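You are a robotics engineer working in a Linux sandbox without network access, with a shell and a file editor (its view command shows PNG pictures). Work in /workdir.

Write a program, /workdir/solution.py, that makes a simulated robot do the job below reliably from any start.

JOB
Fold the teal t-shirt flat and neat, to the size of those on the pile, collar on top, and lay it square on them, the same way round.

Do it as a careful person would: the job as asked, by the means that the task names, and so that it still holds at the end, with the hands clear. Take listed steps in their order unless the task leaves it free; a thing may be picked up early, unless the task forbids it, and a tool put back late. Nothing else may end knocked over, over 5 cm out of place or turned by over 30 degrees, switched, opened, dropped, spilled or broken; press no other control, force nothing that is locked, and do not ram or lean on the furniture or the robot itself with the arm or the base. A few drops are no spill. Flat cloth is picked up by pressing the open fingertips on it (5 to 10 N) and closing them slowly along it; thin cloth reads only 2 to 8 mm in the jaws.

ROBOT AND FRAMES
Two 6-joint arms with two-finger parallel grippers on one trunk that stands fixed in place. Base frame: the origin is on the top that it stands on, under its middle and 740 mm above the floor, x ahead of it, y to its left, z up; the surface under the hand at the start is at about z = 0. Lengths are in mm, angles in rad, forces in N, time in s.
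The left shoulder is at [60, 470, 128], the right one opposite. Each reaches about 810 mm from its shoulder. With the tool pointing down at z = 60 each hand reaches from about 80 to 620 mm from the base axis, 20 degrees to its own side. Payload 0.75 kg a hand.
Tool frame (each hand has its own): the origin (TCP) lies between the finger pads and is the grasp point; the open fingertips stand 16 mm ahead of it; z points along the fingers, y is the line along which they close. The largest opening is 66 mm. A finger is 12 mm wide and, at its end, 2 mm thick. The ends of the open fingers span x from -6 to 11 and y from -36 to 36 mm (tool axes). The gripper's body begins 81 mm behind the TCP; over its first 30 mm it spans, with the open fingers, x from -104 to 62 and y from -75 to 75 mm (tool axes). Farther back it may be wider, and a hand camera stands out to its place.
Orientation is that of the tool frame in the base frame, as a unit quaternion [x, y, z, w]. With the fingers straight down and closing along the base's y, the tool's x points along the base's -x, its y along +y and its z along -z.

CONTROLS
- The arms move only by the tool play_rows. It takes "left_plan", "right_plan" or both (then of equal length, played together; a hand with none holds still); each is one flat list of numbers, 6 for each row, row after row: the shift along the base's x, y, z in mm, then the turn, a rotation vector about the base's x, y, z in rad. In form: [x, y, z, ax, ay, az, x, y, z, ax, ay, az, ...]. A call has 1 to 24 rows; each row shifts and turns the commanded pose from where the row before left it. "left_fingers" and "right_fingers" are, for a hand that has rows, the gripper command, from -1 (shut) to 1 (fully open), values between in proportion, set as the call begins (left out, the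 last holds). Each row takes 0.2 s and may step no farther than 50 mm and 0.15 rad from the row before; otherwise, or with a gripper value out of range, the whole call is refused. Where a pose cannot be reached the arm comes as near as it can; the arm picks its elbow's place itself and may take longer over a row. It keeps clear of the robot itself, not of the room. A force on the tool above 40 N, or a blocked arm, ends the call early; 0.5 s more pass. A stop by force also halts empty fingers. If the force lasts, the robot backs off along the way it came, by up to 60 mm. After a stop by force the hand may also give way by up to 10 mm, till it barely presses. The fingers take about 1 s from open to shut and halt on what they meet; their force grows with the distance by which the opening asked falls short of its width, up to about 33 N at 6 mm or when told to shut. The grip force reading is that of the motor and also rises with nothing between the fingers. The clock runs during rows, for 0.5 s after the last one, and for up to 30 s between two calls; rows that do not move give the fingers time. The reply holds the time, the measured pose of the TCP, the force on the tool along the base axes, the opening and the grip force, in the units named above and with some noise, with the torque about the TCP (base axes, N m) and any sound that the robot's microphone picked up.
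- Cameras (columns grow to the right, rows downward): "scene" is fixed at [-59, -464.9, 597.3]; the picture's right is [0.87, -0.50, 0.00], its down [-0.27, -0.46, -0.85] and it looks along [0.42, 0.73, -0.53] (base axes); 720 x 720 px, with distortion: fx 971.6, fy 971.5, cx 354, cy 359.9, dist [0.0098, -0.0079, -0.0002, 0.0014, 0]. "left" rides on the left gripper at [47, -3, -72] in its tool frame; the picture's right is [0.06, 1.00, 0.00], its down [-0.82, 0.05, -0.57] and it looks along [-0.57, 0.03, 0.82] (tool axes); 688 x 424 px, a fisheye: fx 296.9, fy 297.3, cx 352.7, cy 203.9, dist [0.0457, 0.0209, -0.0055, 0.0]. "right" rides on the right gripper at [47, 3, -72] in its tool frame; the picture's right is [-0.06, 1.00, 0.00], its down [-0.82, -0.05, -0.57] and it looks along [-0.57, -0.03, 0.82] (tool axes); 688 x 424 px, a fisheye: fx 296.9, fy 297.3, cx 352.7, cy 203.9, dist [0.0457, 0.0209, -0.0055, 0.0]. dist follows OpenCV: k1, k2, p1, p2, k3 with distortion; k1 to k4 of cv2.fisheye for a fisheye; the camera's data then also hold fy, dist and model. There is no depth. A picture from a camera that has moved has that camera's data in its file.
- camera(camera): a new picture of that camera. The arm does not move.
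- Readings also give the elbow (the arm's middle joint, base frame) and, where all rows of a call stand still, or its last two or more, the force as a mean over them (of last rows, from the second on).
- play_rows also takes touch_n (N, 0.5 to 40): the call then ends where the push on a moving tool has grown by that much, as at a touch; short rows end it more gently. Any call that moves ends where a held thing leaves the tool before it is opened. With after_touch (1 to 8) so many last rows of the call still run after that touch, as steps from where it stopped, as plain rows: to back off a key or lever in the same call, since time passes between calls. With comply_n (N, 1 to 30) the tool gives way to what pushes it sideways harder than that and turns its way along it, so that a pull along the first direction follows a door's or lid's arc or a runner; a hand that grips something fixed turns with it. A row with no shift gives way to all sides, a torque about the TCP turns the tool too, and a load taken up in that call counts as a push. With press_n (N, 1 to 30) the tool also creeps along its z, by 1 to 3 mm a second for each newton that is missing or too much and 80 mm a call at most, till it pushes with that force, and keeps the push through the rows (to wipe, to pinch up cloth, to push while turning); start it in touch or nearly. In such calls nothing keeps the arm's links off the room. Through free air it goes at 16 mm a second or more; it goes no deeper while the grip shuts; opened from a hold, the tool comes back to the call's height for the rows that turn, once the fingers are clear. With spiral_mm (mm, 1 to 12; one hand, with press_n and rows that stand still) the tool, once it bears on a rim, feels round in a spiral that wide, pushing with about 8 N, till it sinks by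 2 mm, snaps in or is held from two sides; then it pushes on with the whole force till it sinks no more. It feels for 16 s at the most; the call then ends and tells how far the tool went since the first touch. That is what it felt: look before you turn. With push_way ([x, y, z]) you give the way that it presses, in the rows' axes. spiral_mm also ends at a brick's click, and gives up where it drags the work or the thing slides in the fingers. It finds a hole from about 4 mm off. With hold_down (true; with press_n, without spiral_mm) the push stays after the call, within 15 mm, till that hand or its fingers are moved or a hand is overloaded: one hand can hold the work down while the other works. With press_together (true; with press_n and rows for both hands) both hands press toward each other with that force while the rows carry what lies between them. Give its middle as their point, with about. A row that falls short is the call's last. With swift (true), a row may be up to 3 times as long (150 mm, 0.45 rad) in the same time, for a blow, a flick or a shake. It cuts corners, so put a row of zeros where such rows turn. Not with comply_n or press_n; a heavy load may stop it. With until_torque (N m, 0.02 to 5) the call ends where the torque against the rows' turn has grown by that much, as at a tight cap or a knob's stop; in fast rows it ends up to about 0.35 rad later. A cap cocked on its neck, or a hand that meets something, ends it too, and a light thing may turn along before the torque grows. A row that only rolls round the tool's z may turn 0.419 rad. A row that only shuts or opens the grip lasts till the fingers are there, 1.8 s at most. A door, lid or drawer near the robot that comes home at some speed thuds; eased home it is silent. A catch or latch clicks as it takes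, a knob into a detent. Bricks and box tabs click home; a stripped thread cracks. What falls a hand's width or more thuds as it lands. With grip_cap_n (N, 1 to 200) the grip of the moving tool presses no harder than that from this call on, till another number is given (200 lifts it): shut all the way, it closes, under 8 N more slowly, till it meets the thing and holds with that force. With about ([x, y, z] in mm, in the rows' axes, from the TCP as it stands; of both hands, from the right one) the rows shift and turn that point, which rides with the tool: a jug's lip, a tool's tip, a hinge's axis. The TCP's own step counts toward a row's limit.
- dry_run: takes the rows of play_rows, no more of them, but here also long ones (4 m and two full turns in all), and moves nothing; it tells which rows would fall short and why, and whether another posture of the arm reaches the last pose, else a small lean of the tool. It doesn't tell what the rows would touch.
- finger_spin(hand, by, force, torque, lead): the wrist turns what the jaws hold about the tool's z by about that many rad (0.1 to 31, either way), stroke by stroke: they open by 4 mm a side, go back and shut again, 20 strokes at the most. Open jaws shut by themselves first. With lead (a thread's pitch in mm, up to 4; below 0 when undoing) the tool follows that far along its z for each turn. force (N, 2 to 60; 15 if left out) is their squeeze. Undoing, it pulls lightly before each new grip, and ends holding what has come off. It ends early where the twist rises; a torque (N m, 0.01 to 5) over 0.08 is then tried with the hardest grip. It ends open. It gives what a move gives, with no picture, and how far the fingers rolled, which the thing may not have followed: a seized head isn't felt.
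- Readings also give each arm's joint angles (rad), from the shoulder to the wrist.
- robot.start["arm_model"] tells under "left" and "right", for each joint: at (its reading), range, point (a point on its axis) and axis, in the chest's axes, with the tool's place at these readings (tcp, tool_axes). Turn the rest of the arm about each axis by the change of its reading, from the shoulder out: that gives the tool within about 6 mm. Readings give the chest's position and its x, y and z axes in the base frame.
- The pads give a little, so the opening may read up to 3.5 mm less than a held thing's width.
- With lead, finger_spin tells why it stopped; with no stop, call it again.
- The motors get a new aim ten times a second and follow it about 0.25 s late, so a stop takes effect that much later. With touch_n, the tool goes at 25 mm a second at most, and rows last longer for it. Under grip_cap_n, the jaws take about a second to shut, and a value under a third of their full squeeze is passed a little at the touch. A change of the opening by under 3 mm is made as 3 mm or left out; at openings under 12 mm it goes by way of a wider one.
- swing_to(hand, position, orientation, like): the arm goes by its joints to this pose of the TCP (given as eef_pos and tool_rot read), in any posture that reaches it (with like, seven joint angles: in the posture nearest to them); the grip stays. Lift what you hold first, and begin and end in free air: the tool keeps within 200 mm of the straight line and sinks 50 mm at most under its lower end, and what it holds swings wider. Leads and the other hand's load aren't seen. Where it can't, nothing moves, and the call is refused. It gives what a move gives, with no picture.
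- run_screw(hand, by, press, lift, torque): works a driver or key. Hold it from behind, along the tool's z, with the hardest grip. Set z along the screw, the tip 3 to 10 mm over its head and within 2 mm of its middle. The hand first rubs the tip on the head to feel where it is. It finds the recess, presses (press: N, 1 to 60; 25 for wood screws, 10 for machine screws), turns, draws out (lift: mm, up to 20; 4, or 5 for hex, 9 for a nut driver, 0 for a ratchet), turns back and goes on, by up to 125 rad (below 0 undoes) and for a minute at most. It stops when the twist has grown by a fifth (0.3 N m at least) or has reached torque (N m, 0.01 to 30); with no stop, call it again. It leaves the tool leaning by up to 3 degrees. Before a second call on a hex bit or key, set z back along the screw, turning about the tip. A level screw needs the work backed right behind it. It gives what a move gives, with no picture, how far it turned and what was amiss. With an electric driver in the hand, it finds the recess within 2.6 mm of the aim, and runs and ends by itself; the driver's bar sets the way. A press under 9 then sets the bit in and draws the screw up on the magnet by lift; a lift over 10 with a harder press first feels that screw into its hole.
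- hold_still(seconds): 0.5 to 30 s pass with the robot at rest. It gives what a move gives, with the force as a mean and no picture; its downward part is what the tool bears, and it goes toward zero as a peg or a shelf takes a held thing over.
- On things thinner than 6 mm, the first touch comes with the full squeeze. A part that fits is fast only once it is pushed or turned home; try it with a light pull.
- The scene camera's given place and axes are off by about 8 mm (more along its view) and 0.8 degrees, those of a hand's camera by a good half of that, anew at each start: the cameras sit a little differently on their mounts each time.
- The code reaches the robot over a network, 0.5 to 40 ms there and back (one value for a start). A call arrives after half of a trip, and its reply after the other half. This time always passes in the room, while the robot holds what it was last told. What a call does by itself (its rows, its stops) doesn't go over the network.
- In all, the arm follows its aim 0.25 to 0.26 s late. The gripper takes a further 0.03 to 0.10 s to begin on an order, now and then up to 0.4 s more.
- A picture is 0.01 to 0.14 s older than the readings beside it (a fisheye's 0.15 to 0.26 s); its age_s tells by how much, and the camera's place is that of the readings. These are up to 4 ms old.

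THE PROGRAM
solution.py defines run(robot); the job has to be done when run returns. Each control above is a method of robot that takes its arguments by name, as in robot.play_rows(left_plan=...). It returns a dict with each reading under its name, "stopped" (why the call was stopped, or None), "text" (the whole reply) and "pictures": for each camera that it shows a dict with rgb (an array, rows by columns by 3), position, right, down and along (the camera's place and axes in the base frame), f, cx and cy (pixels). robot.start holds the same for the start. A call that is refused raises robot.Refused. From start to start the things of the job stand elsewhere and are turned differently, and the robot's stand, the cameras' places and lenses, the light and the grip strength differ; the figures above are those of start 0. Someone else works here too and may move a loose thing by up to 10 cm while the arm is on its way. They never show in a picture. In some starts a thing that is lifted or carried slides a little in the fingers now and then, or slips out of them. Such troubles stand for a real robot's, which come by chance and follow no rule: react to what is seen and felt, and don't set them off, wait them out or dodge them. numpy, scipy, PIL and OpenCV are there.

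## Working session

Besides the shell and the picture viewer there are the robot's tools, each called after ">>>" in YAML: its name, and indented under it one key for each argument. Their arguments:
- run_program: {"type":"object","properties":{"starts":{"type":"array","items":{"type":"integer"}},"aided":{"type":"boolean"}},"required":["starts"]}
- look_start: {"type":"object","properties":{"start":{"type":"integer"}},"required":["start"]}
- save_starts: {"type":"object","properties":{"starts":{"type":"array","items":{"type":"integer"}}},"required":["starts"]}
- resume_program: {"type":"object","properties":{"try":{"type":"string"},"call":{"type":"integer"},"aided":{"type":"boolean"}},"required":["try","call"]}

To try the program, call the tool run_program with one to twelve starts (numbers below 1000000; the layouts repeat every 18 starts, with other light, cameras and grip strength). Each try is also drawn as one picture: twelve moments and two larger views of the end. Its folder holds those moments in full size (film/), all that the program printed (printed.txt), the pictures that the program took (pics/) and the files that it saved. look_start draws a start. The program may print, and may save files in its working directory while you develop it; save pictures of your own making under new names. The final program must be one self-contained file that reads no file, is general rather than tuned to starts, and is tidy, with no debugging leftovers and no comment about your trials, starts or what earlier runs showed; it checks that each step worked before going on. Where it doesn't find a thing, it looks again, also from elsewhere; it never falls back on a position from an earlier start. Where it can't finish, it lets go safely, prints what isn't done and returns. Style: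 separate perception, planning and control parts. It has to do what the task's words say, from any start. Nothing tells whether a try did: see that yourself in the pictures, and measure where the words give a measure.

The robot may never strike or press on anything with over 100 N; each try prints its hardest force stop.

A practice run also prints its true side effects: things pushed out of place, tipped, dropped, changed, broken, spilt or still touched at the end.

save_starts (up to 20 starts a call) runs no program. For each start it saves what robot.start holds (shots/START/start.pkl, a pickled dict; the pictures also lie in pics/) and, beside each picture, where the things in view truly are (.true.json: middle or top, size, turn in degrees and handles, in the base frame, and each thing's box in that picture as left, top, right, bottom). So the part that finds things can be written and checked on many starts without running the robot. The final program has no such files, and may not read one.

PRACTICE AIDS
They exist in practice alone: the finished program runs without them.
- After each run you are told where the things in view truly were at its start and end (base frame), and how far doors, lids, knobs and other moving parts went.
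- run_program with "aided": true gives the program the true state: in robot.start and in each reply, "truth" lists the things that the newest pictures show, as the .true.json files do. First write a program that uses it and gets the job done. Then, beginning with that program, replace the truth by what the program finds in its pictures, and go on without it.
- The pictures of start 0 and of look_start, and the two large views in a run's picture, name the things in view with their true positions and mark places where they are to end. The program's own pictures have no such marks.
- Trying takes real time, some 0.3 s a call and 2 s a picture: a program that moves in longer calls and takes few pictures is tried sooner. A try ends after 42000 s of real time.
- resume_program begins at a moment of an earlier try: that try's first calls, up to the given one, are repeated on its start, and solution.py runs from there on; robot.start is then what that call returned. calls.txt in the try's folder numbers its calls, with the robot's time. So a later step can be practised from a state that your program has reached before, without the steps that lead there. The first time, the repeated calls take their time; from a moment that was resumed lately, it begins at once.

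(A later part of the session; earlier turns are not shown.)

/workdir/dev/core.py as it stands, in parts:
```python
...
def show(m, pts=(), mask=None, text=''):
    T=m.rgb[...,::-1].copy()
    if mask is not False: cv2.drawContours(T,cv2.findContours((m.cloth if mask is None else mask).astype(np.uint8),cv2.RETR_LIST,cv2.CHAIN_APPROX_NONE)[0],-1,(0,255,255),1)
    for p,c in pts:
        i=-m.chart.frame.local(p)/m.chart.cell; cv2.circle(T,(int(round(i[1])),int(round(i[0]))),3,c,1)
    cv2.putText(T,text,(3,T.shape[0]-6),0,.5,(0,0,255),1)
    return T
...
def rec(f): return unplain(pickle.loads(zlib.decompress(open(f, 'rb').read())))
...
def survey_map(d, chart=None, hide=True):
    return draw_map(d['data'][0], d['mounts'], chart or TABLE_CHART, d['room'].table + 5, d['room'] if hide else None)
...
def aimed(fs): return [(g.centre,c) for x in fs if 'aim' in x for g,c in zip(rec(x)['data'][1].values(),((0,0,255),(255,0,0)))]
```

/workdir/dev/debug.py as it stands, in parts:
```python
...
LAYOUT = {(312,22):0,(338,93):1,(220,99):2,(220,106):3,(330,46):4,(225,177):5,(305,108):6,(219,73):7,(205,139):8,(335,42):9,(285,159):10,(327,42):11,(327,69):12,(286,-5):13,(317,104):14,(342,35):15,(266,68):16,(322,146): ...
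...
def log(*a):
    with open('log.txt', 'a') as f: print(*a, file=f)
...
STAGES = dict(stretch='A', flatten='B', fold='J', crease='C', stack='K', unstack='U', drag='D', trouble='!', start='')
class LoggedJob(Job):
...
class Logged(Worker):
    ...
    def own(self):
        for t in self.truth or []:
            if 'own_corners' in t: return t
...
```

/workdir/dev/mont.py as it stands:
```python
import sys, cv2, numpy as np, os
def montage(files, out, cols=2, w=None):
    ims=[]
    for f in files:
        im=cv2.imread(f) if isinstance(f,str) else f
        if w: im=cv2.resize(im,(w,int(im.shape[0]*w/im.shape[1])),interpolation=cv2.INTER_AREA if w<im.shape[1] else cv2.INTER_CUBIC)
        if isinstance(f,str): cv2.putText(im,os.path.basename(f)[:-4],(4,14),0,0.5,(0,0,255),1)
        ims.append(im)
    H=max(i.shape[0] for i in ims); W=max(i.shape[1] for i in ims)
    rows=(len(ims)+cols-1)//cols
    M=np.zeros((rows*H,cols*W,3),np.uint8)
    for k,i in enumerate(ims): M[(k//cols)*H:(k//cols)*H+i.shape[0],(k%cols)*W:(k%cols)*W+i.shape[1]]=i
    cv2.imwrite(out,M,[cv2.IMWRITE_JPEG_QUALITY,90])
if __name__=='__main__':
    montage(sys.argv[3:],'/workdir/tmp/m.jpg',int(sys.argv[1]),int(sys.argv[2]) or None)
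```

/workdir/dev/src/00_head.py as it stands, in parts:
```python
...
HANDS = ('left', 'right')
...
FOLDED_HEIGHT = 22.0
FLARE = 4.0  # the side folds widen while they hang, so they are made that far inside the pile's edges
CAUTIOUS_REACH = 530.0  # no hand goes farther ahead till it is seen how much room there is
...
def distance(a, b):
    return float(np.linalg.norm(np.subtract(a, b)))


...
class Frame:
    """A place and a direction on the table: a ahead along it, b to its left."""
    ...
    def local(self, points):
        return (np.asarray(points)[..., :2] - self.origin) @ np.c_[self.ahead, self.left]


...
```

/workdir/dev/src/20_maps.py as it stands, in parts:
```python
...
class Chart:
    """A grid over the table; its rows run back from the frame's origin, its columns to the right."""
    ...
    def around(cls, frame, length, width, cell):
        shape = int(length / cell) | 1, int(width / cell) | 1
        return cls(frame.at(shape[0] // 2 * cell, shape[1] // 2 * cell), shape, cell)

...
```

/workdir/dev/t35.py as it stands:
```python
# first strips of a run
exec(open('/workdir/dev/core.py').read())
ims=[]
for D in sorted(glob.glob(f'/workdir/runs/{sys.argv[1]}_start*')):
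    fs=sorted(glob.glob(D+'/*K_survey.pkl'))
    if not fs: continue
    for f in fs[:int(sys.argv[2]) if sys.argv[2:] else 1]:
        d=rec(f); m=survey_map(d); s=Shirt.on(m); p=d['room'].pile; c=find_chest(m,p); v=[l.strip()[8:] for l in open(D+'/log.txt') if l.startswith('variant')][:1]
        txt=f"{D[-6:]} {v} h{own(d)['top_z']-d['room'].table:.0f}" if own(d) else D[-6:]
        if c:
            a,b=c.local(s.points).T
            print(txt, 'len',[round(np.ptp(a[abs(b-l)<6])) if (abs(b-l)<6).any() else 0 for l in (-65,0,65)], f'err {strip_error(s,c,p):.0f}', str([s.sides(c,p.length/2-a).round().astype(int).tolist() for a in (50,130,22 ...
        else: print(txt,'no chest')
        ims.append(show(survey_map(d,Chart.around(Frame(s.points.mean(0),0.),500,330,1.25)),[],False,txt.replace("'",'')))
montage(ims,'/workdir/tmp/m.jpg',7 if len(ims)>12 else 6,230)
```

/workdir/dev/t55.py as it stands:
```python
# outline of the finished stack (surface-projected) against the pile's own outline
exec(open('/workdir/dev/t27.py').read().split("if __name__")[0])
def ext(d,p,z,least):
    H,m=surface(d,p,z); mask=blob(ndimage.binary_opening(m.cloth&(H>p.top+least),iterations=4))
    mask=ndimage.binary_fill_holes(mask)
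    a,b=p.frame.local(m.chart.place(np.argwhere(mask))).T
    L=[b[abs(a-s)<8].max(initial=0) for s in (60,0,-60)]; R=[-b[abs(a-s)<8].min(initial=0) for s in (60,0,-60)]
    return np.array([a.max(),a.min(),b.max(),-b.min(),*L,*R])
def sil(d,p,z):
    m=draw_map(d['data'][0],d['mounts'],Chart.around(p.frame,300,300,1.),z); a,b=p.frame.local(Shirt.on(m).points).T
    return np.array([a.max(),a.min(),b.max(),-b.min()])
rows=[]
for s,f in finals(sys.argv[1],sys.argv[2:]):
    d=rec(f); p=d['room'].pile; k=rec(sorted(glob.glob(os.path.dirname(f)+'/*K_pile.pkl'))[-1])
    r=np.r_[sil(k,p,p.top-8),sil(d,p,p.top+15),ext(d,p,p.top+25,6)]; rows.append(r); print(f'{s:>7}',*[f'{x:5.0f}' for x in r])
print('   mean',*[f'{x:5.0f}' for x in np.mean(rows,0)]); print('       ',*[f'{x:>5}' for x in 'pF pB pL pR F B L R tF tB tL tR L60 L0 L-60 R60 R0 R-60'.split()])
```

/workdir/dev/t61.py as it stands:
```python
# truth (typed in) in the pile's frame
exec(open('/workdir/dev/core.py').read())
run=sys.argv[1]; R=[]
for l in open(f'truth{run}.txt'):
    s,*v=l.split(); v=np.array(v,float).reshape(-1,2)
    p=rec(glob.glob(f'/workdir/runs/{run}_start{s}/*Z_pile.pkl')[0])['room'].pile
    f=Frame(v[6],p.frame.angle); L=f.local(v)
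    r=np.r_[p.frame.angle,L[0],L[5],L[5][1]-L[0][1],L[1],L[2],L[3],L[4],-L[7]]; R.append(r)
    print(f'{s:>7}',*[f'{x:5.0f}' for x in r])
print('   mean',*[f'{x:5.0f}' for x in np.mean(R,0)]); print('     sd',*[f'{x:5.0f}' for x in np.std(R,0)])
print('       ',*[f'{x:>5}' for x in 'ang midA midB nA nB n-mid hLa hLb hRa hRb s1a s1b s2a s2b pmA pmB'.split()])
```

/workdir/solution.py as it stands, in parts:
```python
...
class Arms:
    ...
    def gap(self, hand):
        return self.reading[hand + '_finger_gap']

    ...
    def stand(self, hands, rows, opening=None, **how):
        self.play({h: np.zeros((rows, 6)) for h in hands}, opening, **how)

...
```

```bash
cd /workdir/dev; cp ../solution.py clean_035.py; cp -r src src_035
cat > truth035.txt <<'E'
624996 126 -230 208 -182 229 -222 136 -171 166 -204 232 -182 133 -230 137 -228
343047 147 -251 239 -281 203 -323 217 -233 168 -264 255 -282 148 -255 153 -257
947507 206 -163 264 -72 332 -148 201 -110 264 -164 292 -96 212 -158 213 -156
367116 94 -163 185 -132 192 -201 128 -114 139 -207 207 -146 99 -165 103 -166
238455 72 -235 168 -262 137 -323 133 -205 105 -274 181 -269 83 -235 85 -235
495049 129 -242 251 -207 213 -312 190 -213 168 -299 233 -256 132 -243 135 -244
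519715 154 -181 264 -126 258 -220 191 -138 199 -236 257 -167 155 -180 158 -179
184240 129 -219 211 -149 257 -243 134 -156 180 -250 231 -171 140 -216 143 -214
961702 143 -266 261 -246 222 -322 196 -242 176 -315 254 -289 151 -262 154 -261
84733 189 -237 279 -177 307 -278 219 -196 242 -235 298 -226 199 -239 202 -238
676478 99 -207 177 -106 206 -224 116 -153 143 -232 201 -168 113 -208 119 -206
694997 184 -163 280 -108 282 -169 194 -105 231 -214 286 -119 189 -159 192 -158
E
python3 ev.py 035; python3 t61.py 035; python3 t55.py 035; python3 t35.py 035; cp ../tmp/m.jpg ../tmp/m2.jpg; python3 t27.py 035
```

```text
[('184240', 43), ('238455', 43), ('343047', 43), ('367116', 43), ('495049', 43), ('519715', 43), ('624996', 43), ('676478', 43), ('694997', 43), ('t84733', 43), ('947507', 43), ('961702', 43)]
 624996    22    -6     3   110     7     5    88    16    92   -29    25    54    40    12    -4    -0
 343047   -23    -2     3   109    17    14    94    12    77   -41    55    47    22    -0    -5    -0
 947507    37    -8    -0   101     1     2    93    37   102   -64    20    45    38   -36    -2    -1
 367116     6    -5     3   109     8     5    89    24    89   -46    34    48    35   -46    -4     1
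 238455   -18   -10    -3   104    -2     1    89     1    79   -67    38    44    33   -30    -2    -1
 495049   -13    -3     0   101    10    10   108    62    94   -49    50    42    48   -46    -3     0
 519715     5    -1    -1   103     4     5   113    44    99   -49    40    39    39   -60    -3    -1
 184240    25   -11     2   101     2     0    93    31    95   -74    20    57    22   -48    -4    -1
 961702    -9    -7    -5   106   -11    -5   106    33    80   -48    41    27    33   -48    -3    -1
  84733    12    -9     4   100    -8   -12    91    44    98   -61    29    38    43    -5    -3    -0
 676478    21   -13     6    96     6    -0    96    72    81   -48    23    50    19   -33    -6     0
 694997    18    -6    -2   105     8    10   102    20    85   -38    21    50    23   -65    -3    -0
   mean     7    -7     1   104     4     3    97    33    89   -51    33    45    33   -34    -4    -0
     sd    18     3     3     4     7     7     8    20     8    12    11     8     9    23     1     1
          ang  midA  midB    nA    nB n-mid   hLa   hLb   hRa   hRb   s1a   s1b   s2a   s2b   pmA   pmB
  84733   113  -110    94    93   108  -114    99    96   108  -115   102    99    98    93    90    98    87    84
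 184240   113  -110    92    94   110  -115    91    95   108  -117    93    98    84    82    81    90    92    86
 238455   113  -112    92    95   114  -118    87   104   115   -89    86   108    82    85    86    97    99    89
 343047   113  -111    94    94   116  -116    93    95   117  -119    96    98    92    94    88    98    88    87
 367116   112  -112    93    95   114  -111    87    92   115  -109    90    90    81    90    85    87    82    81
 495049   113  -111    94    92   114  -114   102   100   109  -100   101   102    99    93    82   101    91    82
 519715   111  -111    93    92   112  -106    86    93   113  -109    86    93    83    80    79    92    84    80
 624996   111  -111    93    93   112  -117    85    87   112  -115    86    88    79    82    82    86    78    80
 676478   114  -110    94    92   110  -119   104    96   107  -115   103    98   103   100    94    96    93    86
 694997   113  -110    92    94   115  -108    82    91   117  -110    82    95    80    79    75    93    85    81
 947507   150  -111    97    93   112  -111    91   103   113   -99    92   105    82    84    79   104    94    85
 961702   112  -112    92    95   113  -117    85   105   112  -116    86   106    76    85    82    98   106   103
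   mean   116  -111    93    94   113  -114    91    96   112  -109    92    98    87    87    84    95    90    85
           pF    pB    pL    pR     F     B     L     R    tF    tB    tL    tR   L60    L0  L-60   R60    R0  R-60
184240 len [434, 424, 428] err 1 [[77,83],[82,84],[88,82],[84,81],[77,84]]
238455 len [432, 427, 434] err 0 [[77,93],[82,89],[86,83],[83,83],[82,87]]
343047 len [431, 430, 436] err 1 [[79,89],[86,85],[95,81],[93,81],[90,73]]
367116 len [429, 428, 424] err 0 [[73,86],[84,84],[84,81],[86,81],[85,80]]
495049 len [437, 428, 432] err 0 [[75,81],[82,90],[85,81],[87,81],[89,82]]
519715 len [422, 419, 419] err 0 [[70,77],[78,83],[80,79],[77,83],[74,89]]
624996 len [429, 425, 434] err 0 [[77,83],[82,89],[82,81],[83,80],[82,81]]
676478 len [433, 424, 432] err 1 [[80,90],[85,92],[89,93],[91,89],[88,85]]
694997 len [421, 419, 435] err 0 [[75,78],[81,86],[84,79],[83,78],[81,82]]
t84733 len [430, 424, 435] err 1 [[91,79],[96,78],[99,78],[102,73],[102,73]]
947507 len [421, 421, 439] err 0 [[87,73],[92,76],[98,77],[95,74],[95,78]]
961702 len [433, 428, 438] err 0 [[81,81],[88,83],[93,81],[91,79],[89,82]]
84733 L7 h[12 20 29] sd 5.0 print [-6 -4] -1 err 8
184240 L10 h[12 22 29] sd 4.8 print [-5  1] -2 err 8
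238455 L9 h[12 20 29] sd 6.0 print [-3  3] -2 err 11
343047 L3 h[16 20 26] sd 4.6 print [0 6] 2 err 10
367116 L6 h[12 18 28] sd 4.4 print [1 3] -1 err 6
495049 L13 h[12 18 28] sd 5.8 print [-2  3] 2 err 10
519715 L1 h[10 16 23] sd 3.9 print [4 0] -2 err 7
624996 L0 h[12 20 28] sd 4.7 print [0 1] -1 err 8
676478 L2 h[12 18 26] sd 3.7 print [-5  6] 0 err 11
694997 L17 h[12 16 21] sd 3.0 print [ 2 -2] 0 err 7
947507 L5 h[12 18 29] sd 5.1 print [ -2 -11] 0 err 11
961702 L16 h[14 22 29] sd 4.8 print [ -1 -13] -3 err 19
```

View /workdir/tmp/m.jpg

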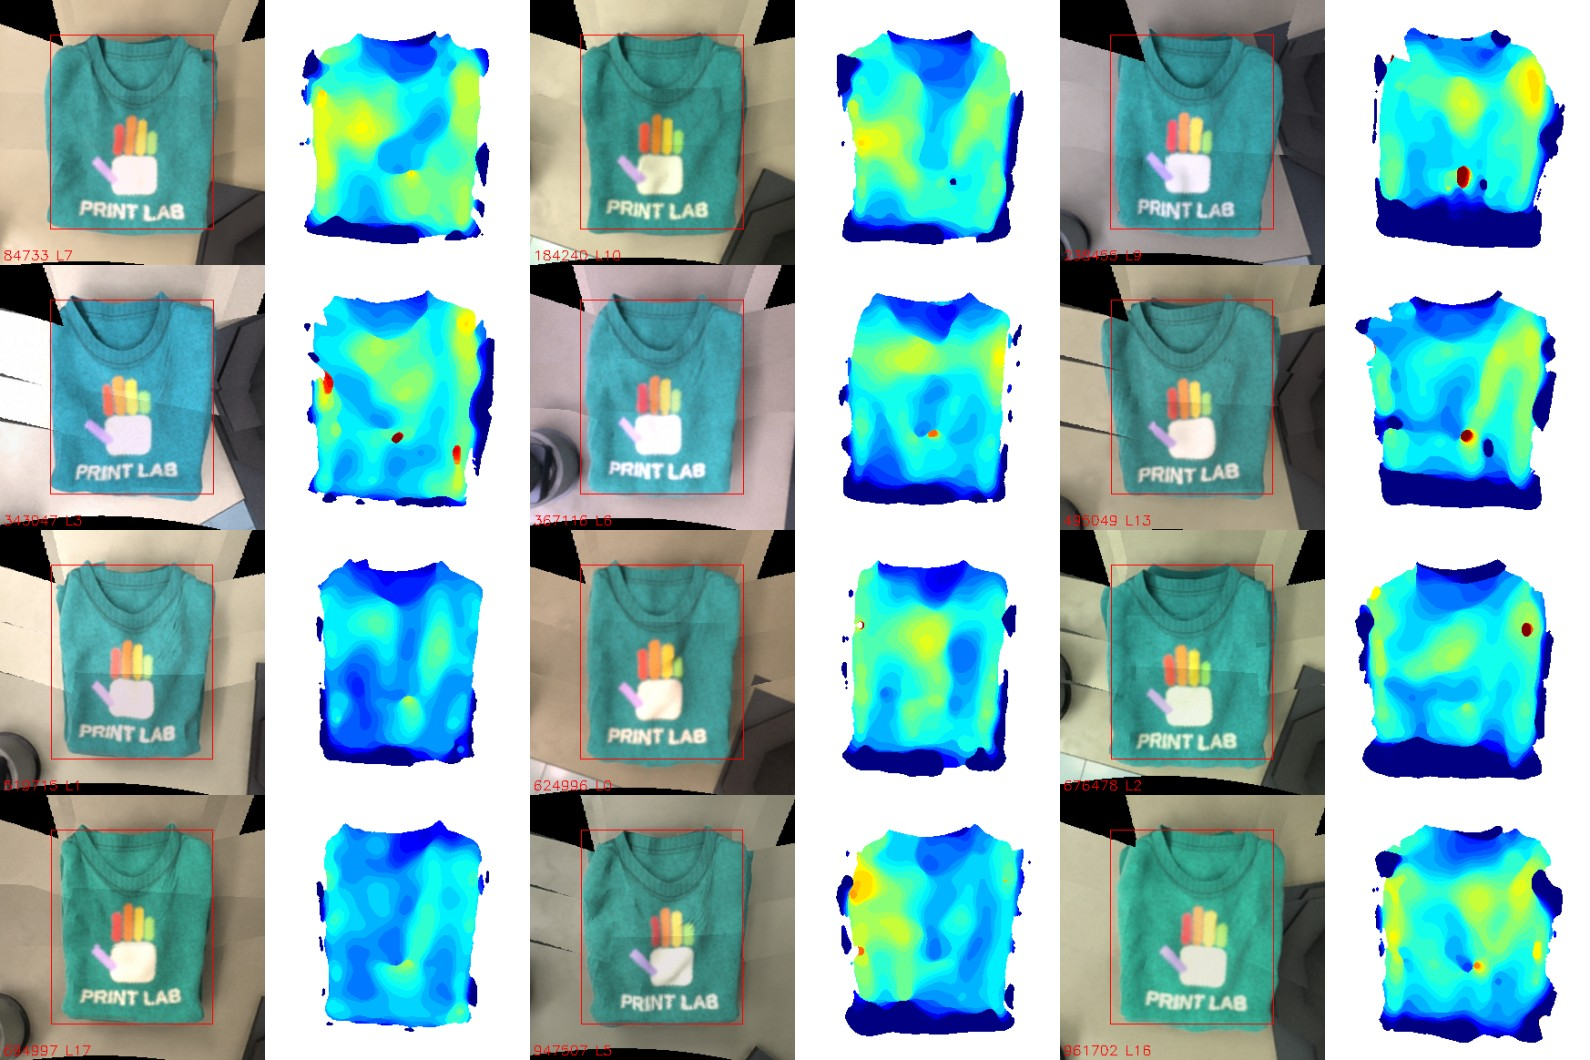

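```bash
cd /workdir/dev; sed -i 's/^FLARE = 4.0 /FLARE = 6.0 /' src/00_head.py; cat > e24.py <<'E'

MOST_STEPS = 16
FAULTS = {0: ('A', 2, ['left']), 1: ('A', 2, ['left', 'right']), 2: ('B', 2, ['left']), 3: ('B', 2, ['right']),
          4: ('J', 2, ['left']), 5: ('J', 2, ['right']), 6: ('J', 4, ['right']), 7: ('K', 1, ['left']),
          8: ('K', 2, ['right']), 11: ('K', 3, ['left']), 12: ('K', 5, ['right']), 14: ('K', 2, ['left', 'right'])}
class W24(Logged):
    fault = None
    def note(self, what, *data):
        super().note(what, *data)
        if what == 'at' and self.fault and self.fault[:2] == (self.stage, self.legs):
            hands, self.fault = self.fault[2], None
            self.arms.stand(hands, 3, 30); self.arms.stand(hands, 2, 0)
            log('FAULT', [self.arms.gap(h) for h in HANDS])
def run(robot):
    W = W24(robot)
    n = LAYOUT[min(LAYOUT, key=lambda q: distance(q, W.own()['centre'][:2]))] if W.own() else 0
    W.fault = FAULTS.get(n); print(W.fault)
    job = LoggedJob(W)
    job.run()
    print(''.join(STAGES[d] for d in job.history))
E
./build.sh e24.py; timeout 500 python3 fake2.py 9 | tail -5; python3 pick.py 0 1 2 3 4 5 6 7 8 11 12 14
```

```text
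None
Done.
ABJCK
9 t 340.4 cpu 40
[939510, 638029, 546050, 466419, 693634, 978971, 907584, 630925, 112778, 972767, 894378, 134078]
```

>>> run_program:
  starts: [939510,638029,546050,466419,693634,978971,907584,630925,112778,972767,894378,134078]
  aided: true

```text
start 939510: the program ran to its end; ended at 249 s after 107 calls; force stops 0; side effects: none; picture: runs/036_start939510/film.png
truly, at the start (base frame, mm): teal t-shirt middle [312.0, 22.0, 24.0], its own corners (two of the hem, then the upper outer ends) [[281.0, 36.0, 1.0], [272.0, 12.0, 1.0], [329.0, -67.0, 1.0], [214.0, 90.0, 1.0]], the middle of its top edge [322.0, 68.0, 1.0], 25% lying open; folded teal t-shirt middle [137.0, -228.0, 49.0]; folded teal t-shirt middle [143.0, -226.0, 29.0]; folded teal t-shirt middle [135.0, -223.0, 9.0]; lint roller middle [503.0, 508.0, 25.0], turned -78.0 degrees
truly, at the end (base frame, mm): teal t-shirt middle [321.0, -56.0, 25.0], its own corners (two of the hem, then the upper outer ends) [[279.0, -65.0, 1.0], [285.0, -116.0, 41.0], [358.0, -88.0, 48.0], [312.0, -16.0, 1.0]], the middle of its top edge [380.0, -81.0, 8.0], 22% lying open; folded teal t-shirt middle [137.0, -228.0, 49.0]; folded teal t-shirt middle [144.0, -227.0, 29.0]; folded teal t-shirt middle [135.0, -223.0, 9.0]; lint roller middle [503.0, 508.0, 25.0], turned -78.0 degrees; sticky notes middle [565.0, -501.0, 5.0], turned -95.0 degrees
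('A', 2, ['left'])
Trouble: the left hand holds no cloth
Trouble: the shirt is not where it was seen
Trouble: the shirt is not where it was seen
Trouble: the shirt is not where it was seen
Trouble: the shirt is not where it was seen
Trouble: the shirt is not where it was seen
Trouble: the shirt is not where it was seen
Not done: the shirt is not folded and on the pile.
!!!!!!!

start 638029: the simulator could not run this start; take another

start 546050: the simulator could not run this start; take another

start 466419: the simulator could not run this start; take another

start 693634: the simulator could not run this start; take another

start 978971: the simulator could not run this start; take another

start 907584: the simulator could not run this start; take another

start 630925: the simulator could not run this start; take another

start 112778: the simulator could not run this start; take another

start 972767: the simulator could not run this start; take another

start 894378: the simulator could not run this start; take another

start 134078: the simulator could not run this start; take another
```

```bash
df -h /workdir /tmp | cat; du -sh /workdir/runs; ls -d /workdir/runs/036*; ls /workdir/runs/036_start638029 2>&1 | head -30; cut -c1-230 /workdir/runs/036_start939510/log.txt
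```

```text
Filesystem      Size  Used Avail Use% Mounted on
/dev/vda        252G  9.7G   72G  12% /
/dev/vda        252G  9.7G   72G  12% /
7.8G	/workdir/runs
/workdir/runs/036_start112778
/workdir/runs/036_start134078
/workdir/runs/036_start466419
/workdir/runs/036_start546050
/workdir/runs/036_start630925
/workdir/runs/036_start638029
/workdir/runs/036_start693634
/workdir/runs/036_start894378
/workdir/runs/036_start907584
/workdir/runs/036_start939510
/workdir/runs/036_start972767
/workdir/runs/036_start978971
001__first.pkl
002__pile.pkl
003_A_survey.pkl
004_A_aim.pkl
005_A_survey.pkl
006_A_aim.pkl
007_B_survey.pkl
008_B_aim.pkl
009_J_survey.pkl
010_J_aim.pkl
011_C_survey.pkl
log.txt
moves.pkl
pics
printed.txt
solution.py
 first t=14.0 w=24
 pile t=27.0 w=60
A survey t=37.0 w=71 open=0.25 top=69.0 own=[[281, 36, 1], [272, 12, 1], [329, -67, 1], [214, 90, 1]] neck=[322.0, 68.0, 1.0]
A plan t=37.0 w=77 stretch cost 148 end [array([490., 335.,  35.]), array([ 490., -115.,   35.])]
A aim t=49.9 w=85 shift=[-6.  1. -6.  5.] differs=[1.7 7.8]
A pressed t=54.1 w=115 | l [218  77   0] e=[-0.2  0.5 -0.8] yaw=-170 tilt=[0 0] g=44.0 F=[ 0  1 17] | r [334 -83   0] e=[1.6 3.3 3.1] yaw=190 tilt=[0 1] g=42.8 F=[ 1  1 12]
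A shut t=60.6 w=207 | l [218  77   0] e=[-0.5  1.3 -1.2] yaw=-170 tilt=[0 0] g=3.5 F=[ 1 -1  9] | r [334 -83   0] e=[-1.1  5.6  3.5] yaw=190 tilt=[0 1] g=6.5 F=[3 4 8]
A at t=62.3 w=230 | l [218  78  24] e=[ 1.2 -2.1  2.8] yaw=-170 tilt=[-1  2] g=3.5 F=[ 0 -1 -4] | r [333 -77  28] e=[ 2.4 -1.9  0.2] yaw=190 tilt=[-1 -1] g=5.0 F=[ 1  0 -4]
A at t=66.4 w=272 | l [220 333 368] e=[-2.  -3.   4.6] yaw=-171 tilt=[  0 -26] g=3.5 F=[ 2 -4  3] | r [ 220 -113  372] e=[-1.3  4.2  0.9] yaw=191 tilt=[8 9] g=5.0 F=[ 3 12  7]
FAULT [0.0, 4.8]
A survey t=93.2 w=448 open=0.22 top=76.0 own=[[279, -65, 1], [285, -116, 41], [356, -87, 50], [312, -16, 1]] neck=[380.0, -81.0, 8.0]
A plan t=93.2 w=452 stretch cost 271 end [array([490., 335.,  33.]), array([ 490., -115.,   33.])]
A aim t=105.0 w=466 shift=[-14.   0.  11.  27.] differs=[4.6 1.4]
A survey t=119.9 w=496 open=0.22 top=76.0 own=[[279, -65, 1], [285, -116, 41], [356, -87, 50], [312, -16, 1]] neck=[380.0, -81.0, 8.0]
A plan t=119.9 w=498 stretch cost 471 end [array([490., 335.,  33.]), array([ 490., -115.,   33.])]
A aim t=131.3 w=515 shift=[ 43.  -2. -11.   5.] differs=[12.2  6.6]
A survey t=147.5 w=550 open=0.22 top=76.0 own=[[279, -65, 1], [285, -116, 41], [357, -88, 48], [312, -16, 1]] neck=[380.0, -81.0, 8.0]
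A plan t=147.5 w=554 stretch cost 267 end [array([490., 335.,  33.]), array([ 490., -115.,   33.])]
A aim t=159.6 w=569 shift=[-13.   1.  10.  30.] differs=[4.9 3.4]
A survey t=174.4 w=598 open=0.22 top=76.0 own=[[279, -65, 1], [285, -116, 41], [357, -88, 49], [312, -16, 1]] neck=[380.0, -81.0, 8.0]
A plan t=174.4 w=602 stretch cost 287 end [array([490., 335.,  33.]), array([ 490., -115.,   33.])]
A aim t=185.9 w=617 shift=[-12.   0.  13.  27.] differs=[3.8 1.5]
A survey t=200.5 w=649 open=0.22 top=76.0 own=[[279, -65, 1], [285, -116, 41], [357, -88, 48], [312, -16, 1]] neck=[380.0, -81.0, 8.0]
A plan t=200.5 w=652 stretch cost 267 end [array([490., 335.,  33.]), array([ 490., -115.,   33.])]
A aim t=212.3 w=667 shift=[-10.   2.  11.  31.] differs=[4.5 3.2]
A survey t=227.2 w=693 open=0.22 top=76.0 own=[[279, -65, 1], [285, -116, 41], [357, -88, 49], [312, -16, 1]] neck=[380.0, -81.0, 8.0]
A plan t=227.2 w=697 stretch cost 474 end [array([490., 335.,  33.]), array([ 490., -115.,   33.])]
   !! A 240.1 left hand out of reach, approa row 11 (row 11: the arm would meet the other arm; short by 3.0 mm and 0.017 rad)
A aim t=240.1 w=712 shift=[ 45.  -3. -16.   5.] differs=[10.6  8.1]
```

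View /workdir/runs/036_start939510/film.png

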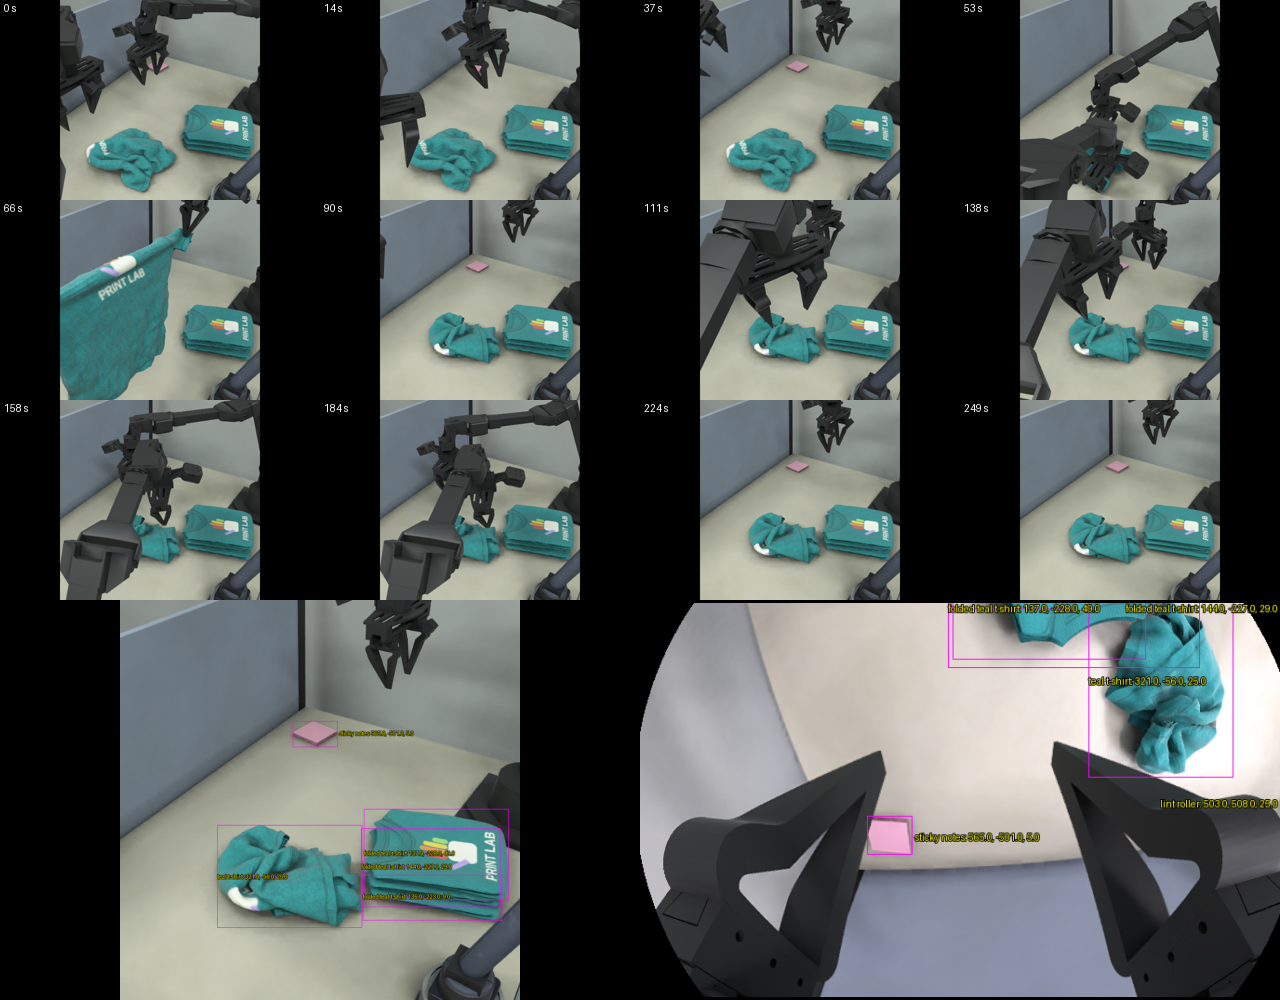

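```bash
cd /workdir/runs; for d in 036_*; do echo "== $d $(cat $d/printed.txt | tr '\n' ';' | cut -c1-200)"; grep -E "plan|FAULT" $d/log.txt | awk '{printf "%s ", $1}'; echo; tail -1 $d/log.txt | cut -c1-60; done; cd ../dev; cat t3.py
```

```text
== 036_start112778 ('K', 2, ['right']);
A B J K 
K plan t=276.7 w=997 stack cost 249 end [array([  42., -153.
== 036_start134078 ('K', 2, ['left', 'right']);
A B J K 
K aim t=282.2 w=964 shift=[ 5.  0.  2. -1.] differs=[7.  1.8
== 036_start466419 ('B', 2, ['right']);Trouble: the right hand holds no cloth;
A B FAULT A A B B 
A pressed t=270.9 w=970 | l [462 300  -7] e=[ 3.  -0.3  1.1]
== 036_start546050 ('B', 2, ['left']);Trouble: the left hand holds no cloth;
A B FAULT A B B 
B at t=259.1 w=975 | l [542 115 433] e=[-3.6 -3.8  0.6] yaw=
== 036_start630925 ('K', 1, ['left']);
A B J 
C pressed t=256.3 w=993 | l [484  33  11] e=[-0.1 -1.8 -7.8]
== 036_start638029 ('A', 2, ['left', 'right']);Trouble: the left hand holds no cloth;
A FAULT A B J 
C pressed t=265.2 w=975 | l [309 161  12] e=[ -0.2  -2.4 -14
== 036_start693634 ('J', 2, ['left']);Trouble: the left hand holds no cloth;
A B J FAULT A 
   !! A 208.7 right hand out of reach, appro row 1 (row 1: t
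== 036_start894378 ('K', 5, ['right']);
A B J 
C pressed t=244.1 w=972 | l [319  20  12] e=[  0.9  -2.5 -14
== 036_start907584 ('J', 4, ['right']);Trouble: the right hand holds no cloth;
A B J FAULT A B 
A aim t=252.6 w=971 shift=[ 0.  1. -8.  2.] differs=[0.7 2.8
== 036_start939510 ('A', 2, ['left']);Trouble: the left hand holds no cloth;Trouble: the shirt is not where it was seen;Trouble: the shirt is not where it was seen;Trouble: the shirt is not where it was seen;Trouble: th
A FAULT A A A A A A 
A aim t=240.1 w=712 shift=[ 45.  -3. -16.   5.] differs=[10.
== 036_start972767 ('K', 3, ['left']);
A B J K 
K pressed t=285.8 w=990 | l [312 129  -4] e=[ 3.9 -4.5  9.7]
== 036_start978971 ('J', 2, ['right']);Trouble: the right hand holds no cloth;
A B J FAULT A 
A shut t=222.6 w=976 | r [571  24  -6] e=[4.8 0.8 1.9] yaw=2
exec(open('/workdir/dev/core.py').read())
run,pat=sys.argv[1:3]; ims=[]
ch=Chart.around(Frame(np.array([320.0,90.0]),0.0),580,620,1.3)
for f in sorted(glob.glob(f'/workdir/runs/{run}_start*/*{pat}.pkl'),key=lambda f:(int(f.split('start')[1].split('/')[0]),f)):
    if len(sys.argv)>3 and f.split('start')[1].split('/')[0] not in sys.argv[3:]: continue
    d=rec(f); m=survey_map(d,ch,False); t=own(d)
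    pts=[(np.array(c[:2]),(0,0,255)) for c in t['own_corners']+[t['neck']]] if t else []
    ims.append(show(m,pts,False,f.split('start')[1]))
montage(ims,'/workdir/tmp/m.jpg',4 if len(ims)>6 else 3 if len(ims)>4 else 2,477 if len(ims)>6 else 600)
```

```bash
cd /workdir/dev; cat > t68.py <<'E'
# surveys after the forced fault, with the aimed pinches
exec(open('/workdir/dev/core.py').read())
run=sys.argv[1]; ims=[]
ch=Chart.around(Frame(np.array([320.0,40.0]),0.0),620,760,2)
for s in sys.argv[2:]:
    D=f'/workdir/runs/{run}_start{s}'; L=open(D+'/log.txt').read().split('FAULT')[0]; n=L.count(' survey ')
    fs=sorted(glob.glob(D+'/[0-9]*.pkl'))
    for k,(i,f) in enumerate([(i,f) for i,f in enumerate(fs) if 'survey' in f]):
        if k<n: continue
        d=rec(f); m=survey_map(d,ch,False); t=own(d)
        pts=[(np.array(c[:2]),(0,255,255) if j<2 else (255,0,255)) for j,c in enumerate(t['own_corners'])] if t else []
        nx=fs[i+1] if i+1<len(fs) else ''
        im=show(m,pts,False,f"{s} {k} {nx.split('/')[-1][4:-4]} o{t['lies_open'] if t else ''}")
        for p,c in aimed([nx]):
            j=-ch.frame.local(p)/ch.cell; cv2.circle(im,(int(j[1]),int(j[0])),6,c,2)
        ims.append(im)
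montage(ims,'/workdir/tmp/m.jpg',5,260)
E
python3 t68.py 036 466419 546050 638029 693634 907584 978971; tail -8 ../runs/036_start693634/log.txt | cut -c1-250;  tail -8 ../runs/036_start978971/log.txt | cut -c1-250
```

```text
J at t=164.3 w=620 | l [484 -47  26] e=[ 0.3 -3.1 14. ] yaw=-189 tilt=[33 -5] g=3.0 F=[-7 12  1] | r [105  16  22] e=[ 0.7  0.3 -2.5] yaw=-9 tilt=[-13   0] g=3.2 F=[ 1  2 -4]
J at t=168.1 w=651 | l [516  15 357] e=[-3.6 -0.3 -4.5] yaw=-175 tilt=[ 39 -40] g=2.9 F=[-6  6 -5] | r [120 -19 353] e=[ 1.8 -1.3  0.6] yaw=5 tilt=[ 0 16] g=3.2 F=[ 2  1 -3]
FAULT [0.0, 3.2]
A survey t=194.3 w=859 open=0.24 top=74.0 own=[[95, 168, 3], [105, -22, 20], [107, 47, 6], [72, -60, 15]] neck=[218.0, 28.0, -1.0]
A plan t=194.3 w=863 stretch cost 292 end [array([500., 335.,  31.]), array([ 500., -115.,   31.])]
A aim t=207.0 w=954 shift=[ -3.   0. -23.  -3.] differs=[1.4 8. ]
   !! A 208.0 right hand out of reach, appro row 2 (row 2: the arm would meet the robot's body; short by 6.0 mm and 0.0 rad)
   !! A 208.7 right hand out of reach, appro row 1 (row 1: the arm would meet the robot's body; short by 8.0 mm and 0.0 rad)
   !! A 202.2 left hand out of reach, approa row 5 (row 5: the arm would meet the other arm; short by 25.0 mm and 0.052 rad)
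   !! A 202.2 right hand out of reach, appro row 5 (row 5: the arm would meet the other arm; short by 3.0 mm and 0.0 rad)
A aim t=202.2 w=712 shift=[  0.   6. -22.  11.] differs=[11.1 10.4]
   !! A 203.6 left hand out of reach, approa row 1 (row 1: the arm would meet the other arm; short by 13.0 mm and 0.017 rad)
A pressed t=207.8 w=776 | l [435  35  -6] e=[ 0.3 -1.5  2.7] yaw=-170 tilt=[24  4] g=42.9 F=[0 0 6] | r [575  21  -6] e=[3.7 1.6 2.9] yaw=19 tilt=[38 14] g=43.4 F=[5 5 8]
A shut t=214.3 w=864 | l [435  35  -6] e=[ 2.4 -0.1  2.2] yaw=-170 tilt=[24  4] g=8.2 F=[-2  1  8] | r [575  21  -6] e=[-1.9  9.   3.1] yaw=20 tilt=[38 15] g=0.0 F=[0 2 8]
A pressed t=220.3 w=946 | r [571  24  -6] e=[ 3.3 -1.5  2.2] yaw=20 tilt=[37 13] g=43.4 F=[6 7 2]
A shut t=222.6 w=976 | r [571  24  -6] e=[4.8 0.8 1.9] yaw=20 tilt=[38 14] g=0.0 F=[1 4 8]
```

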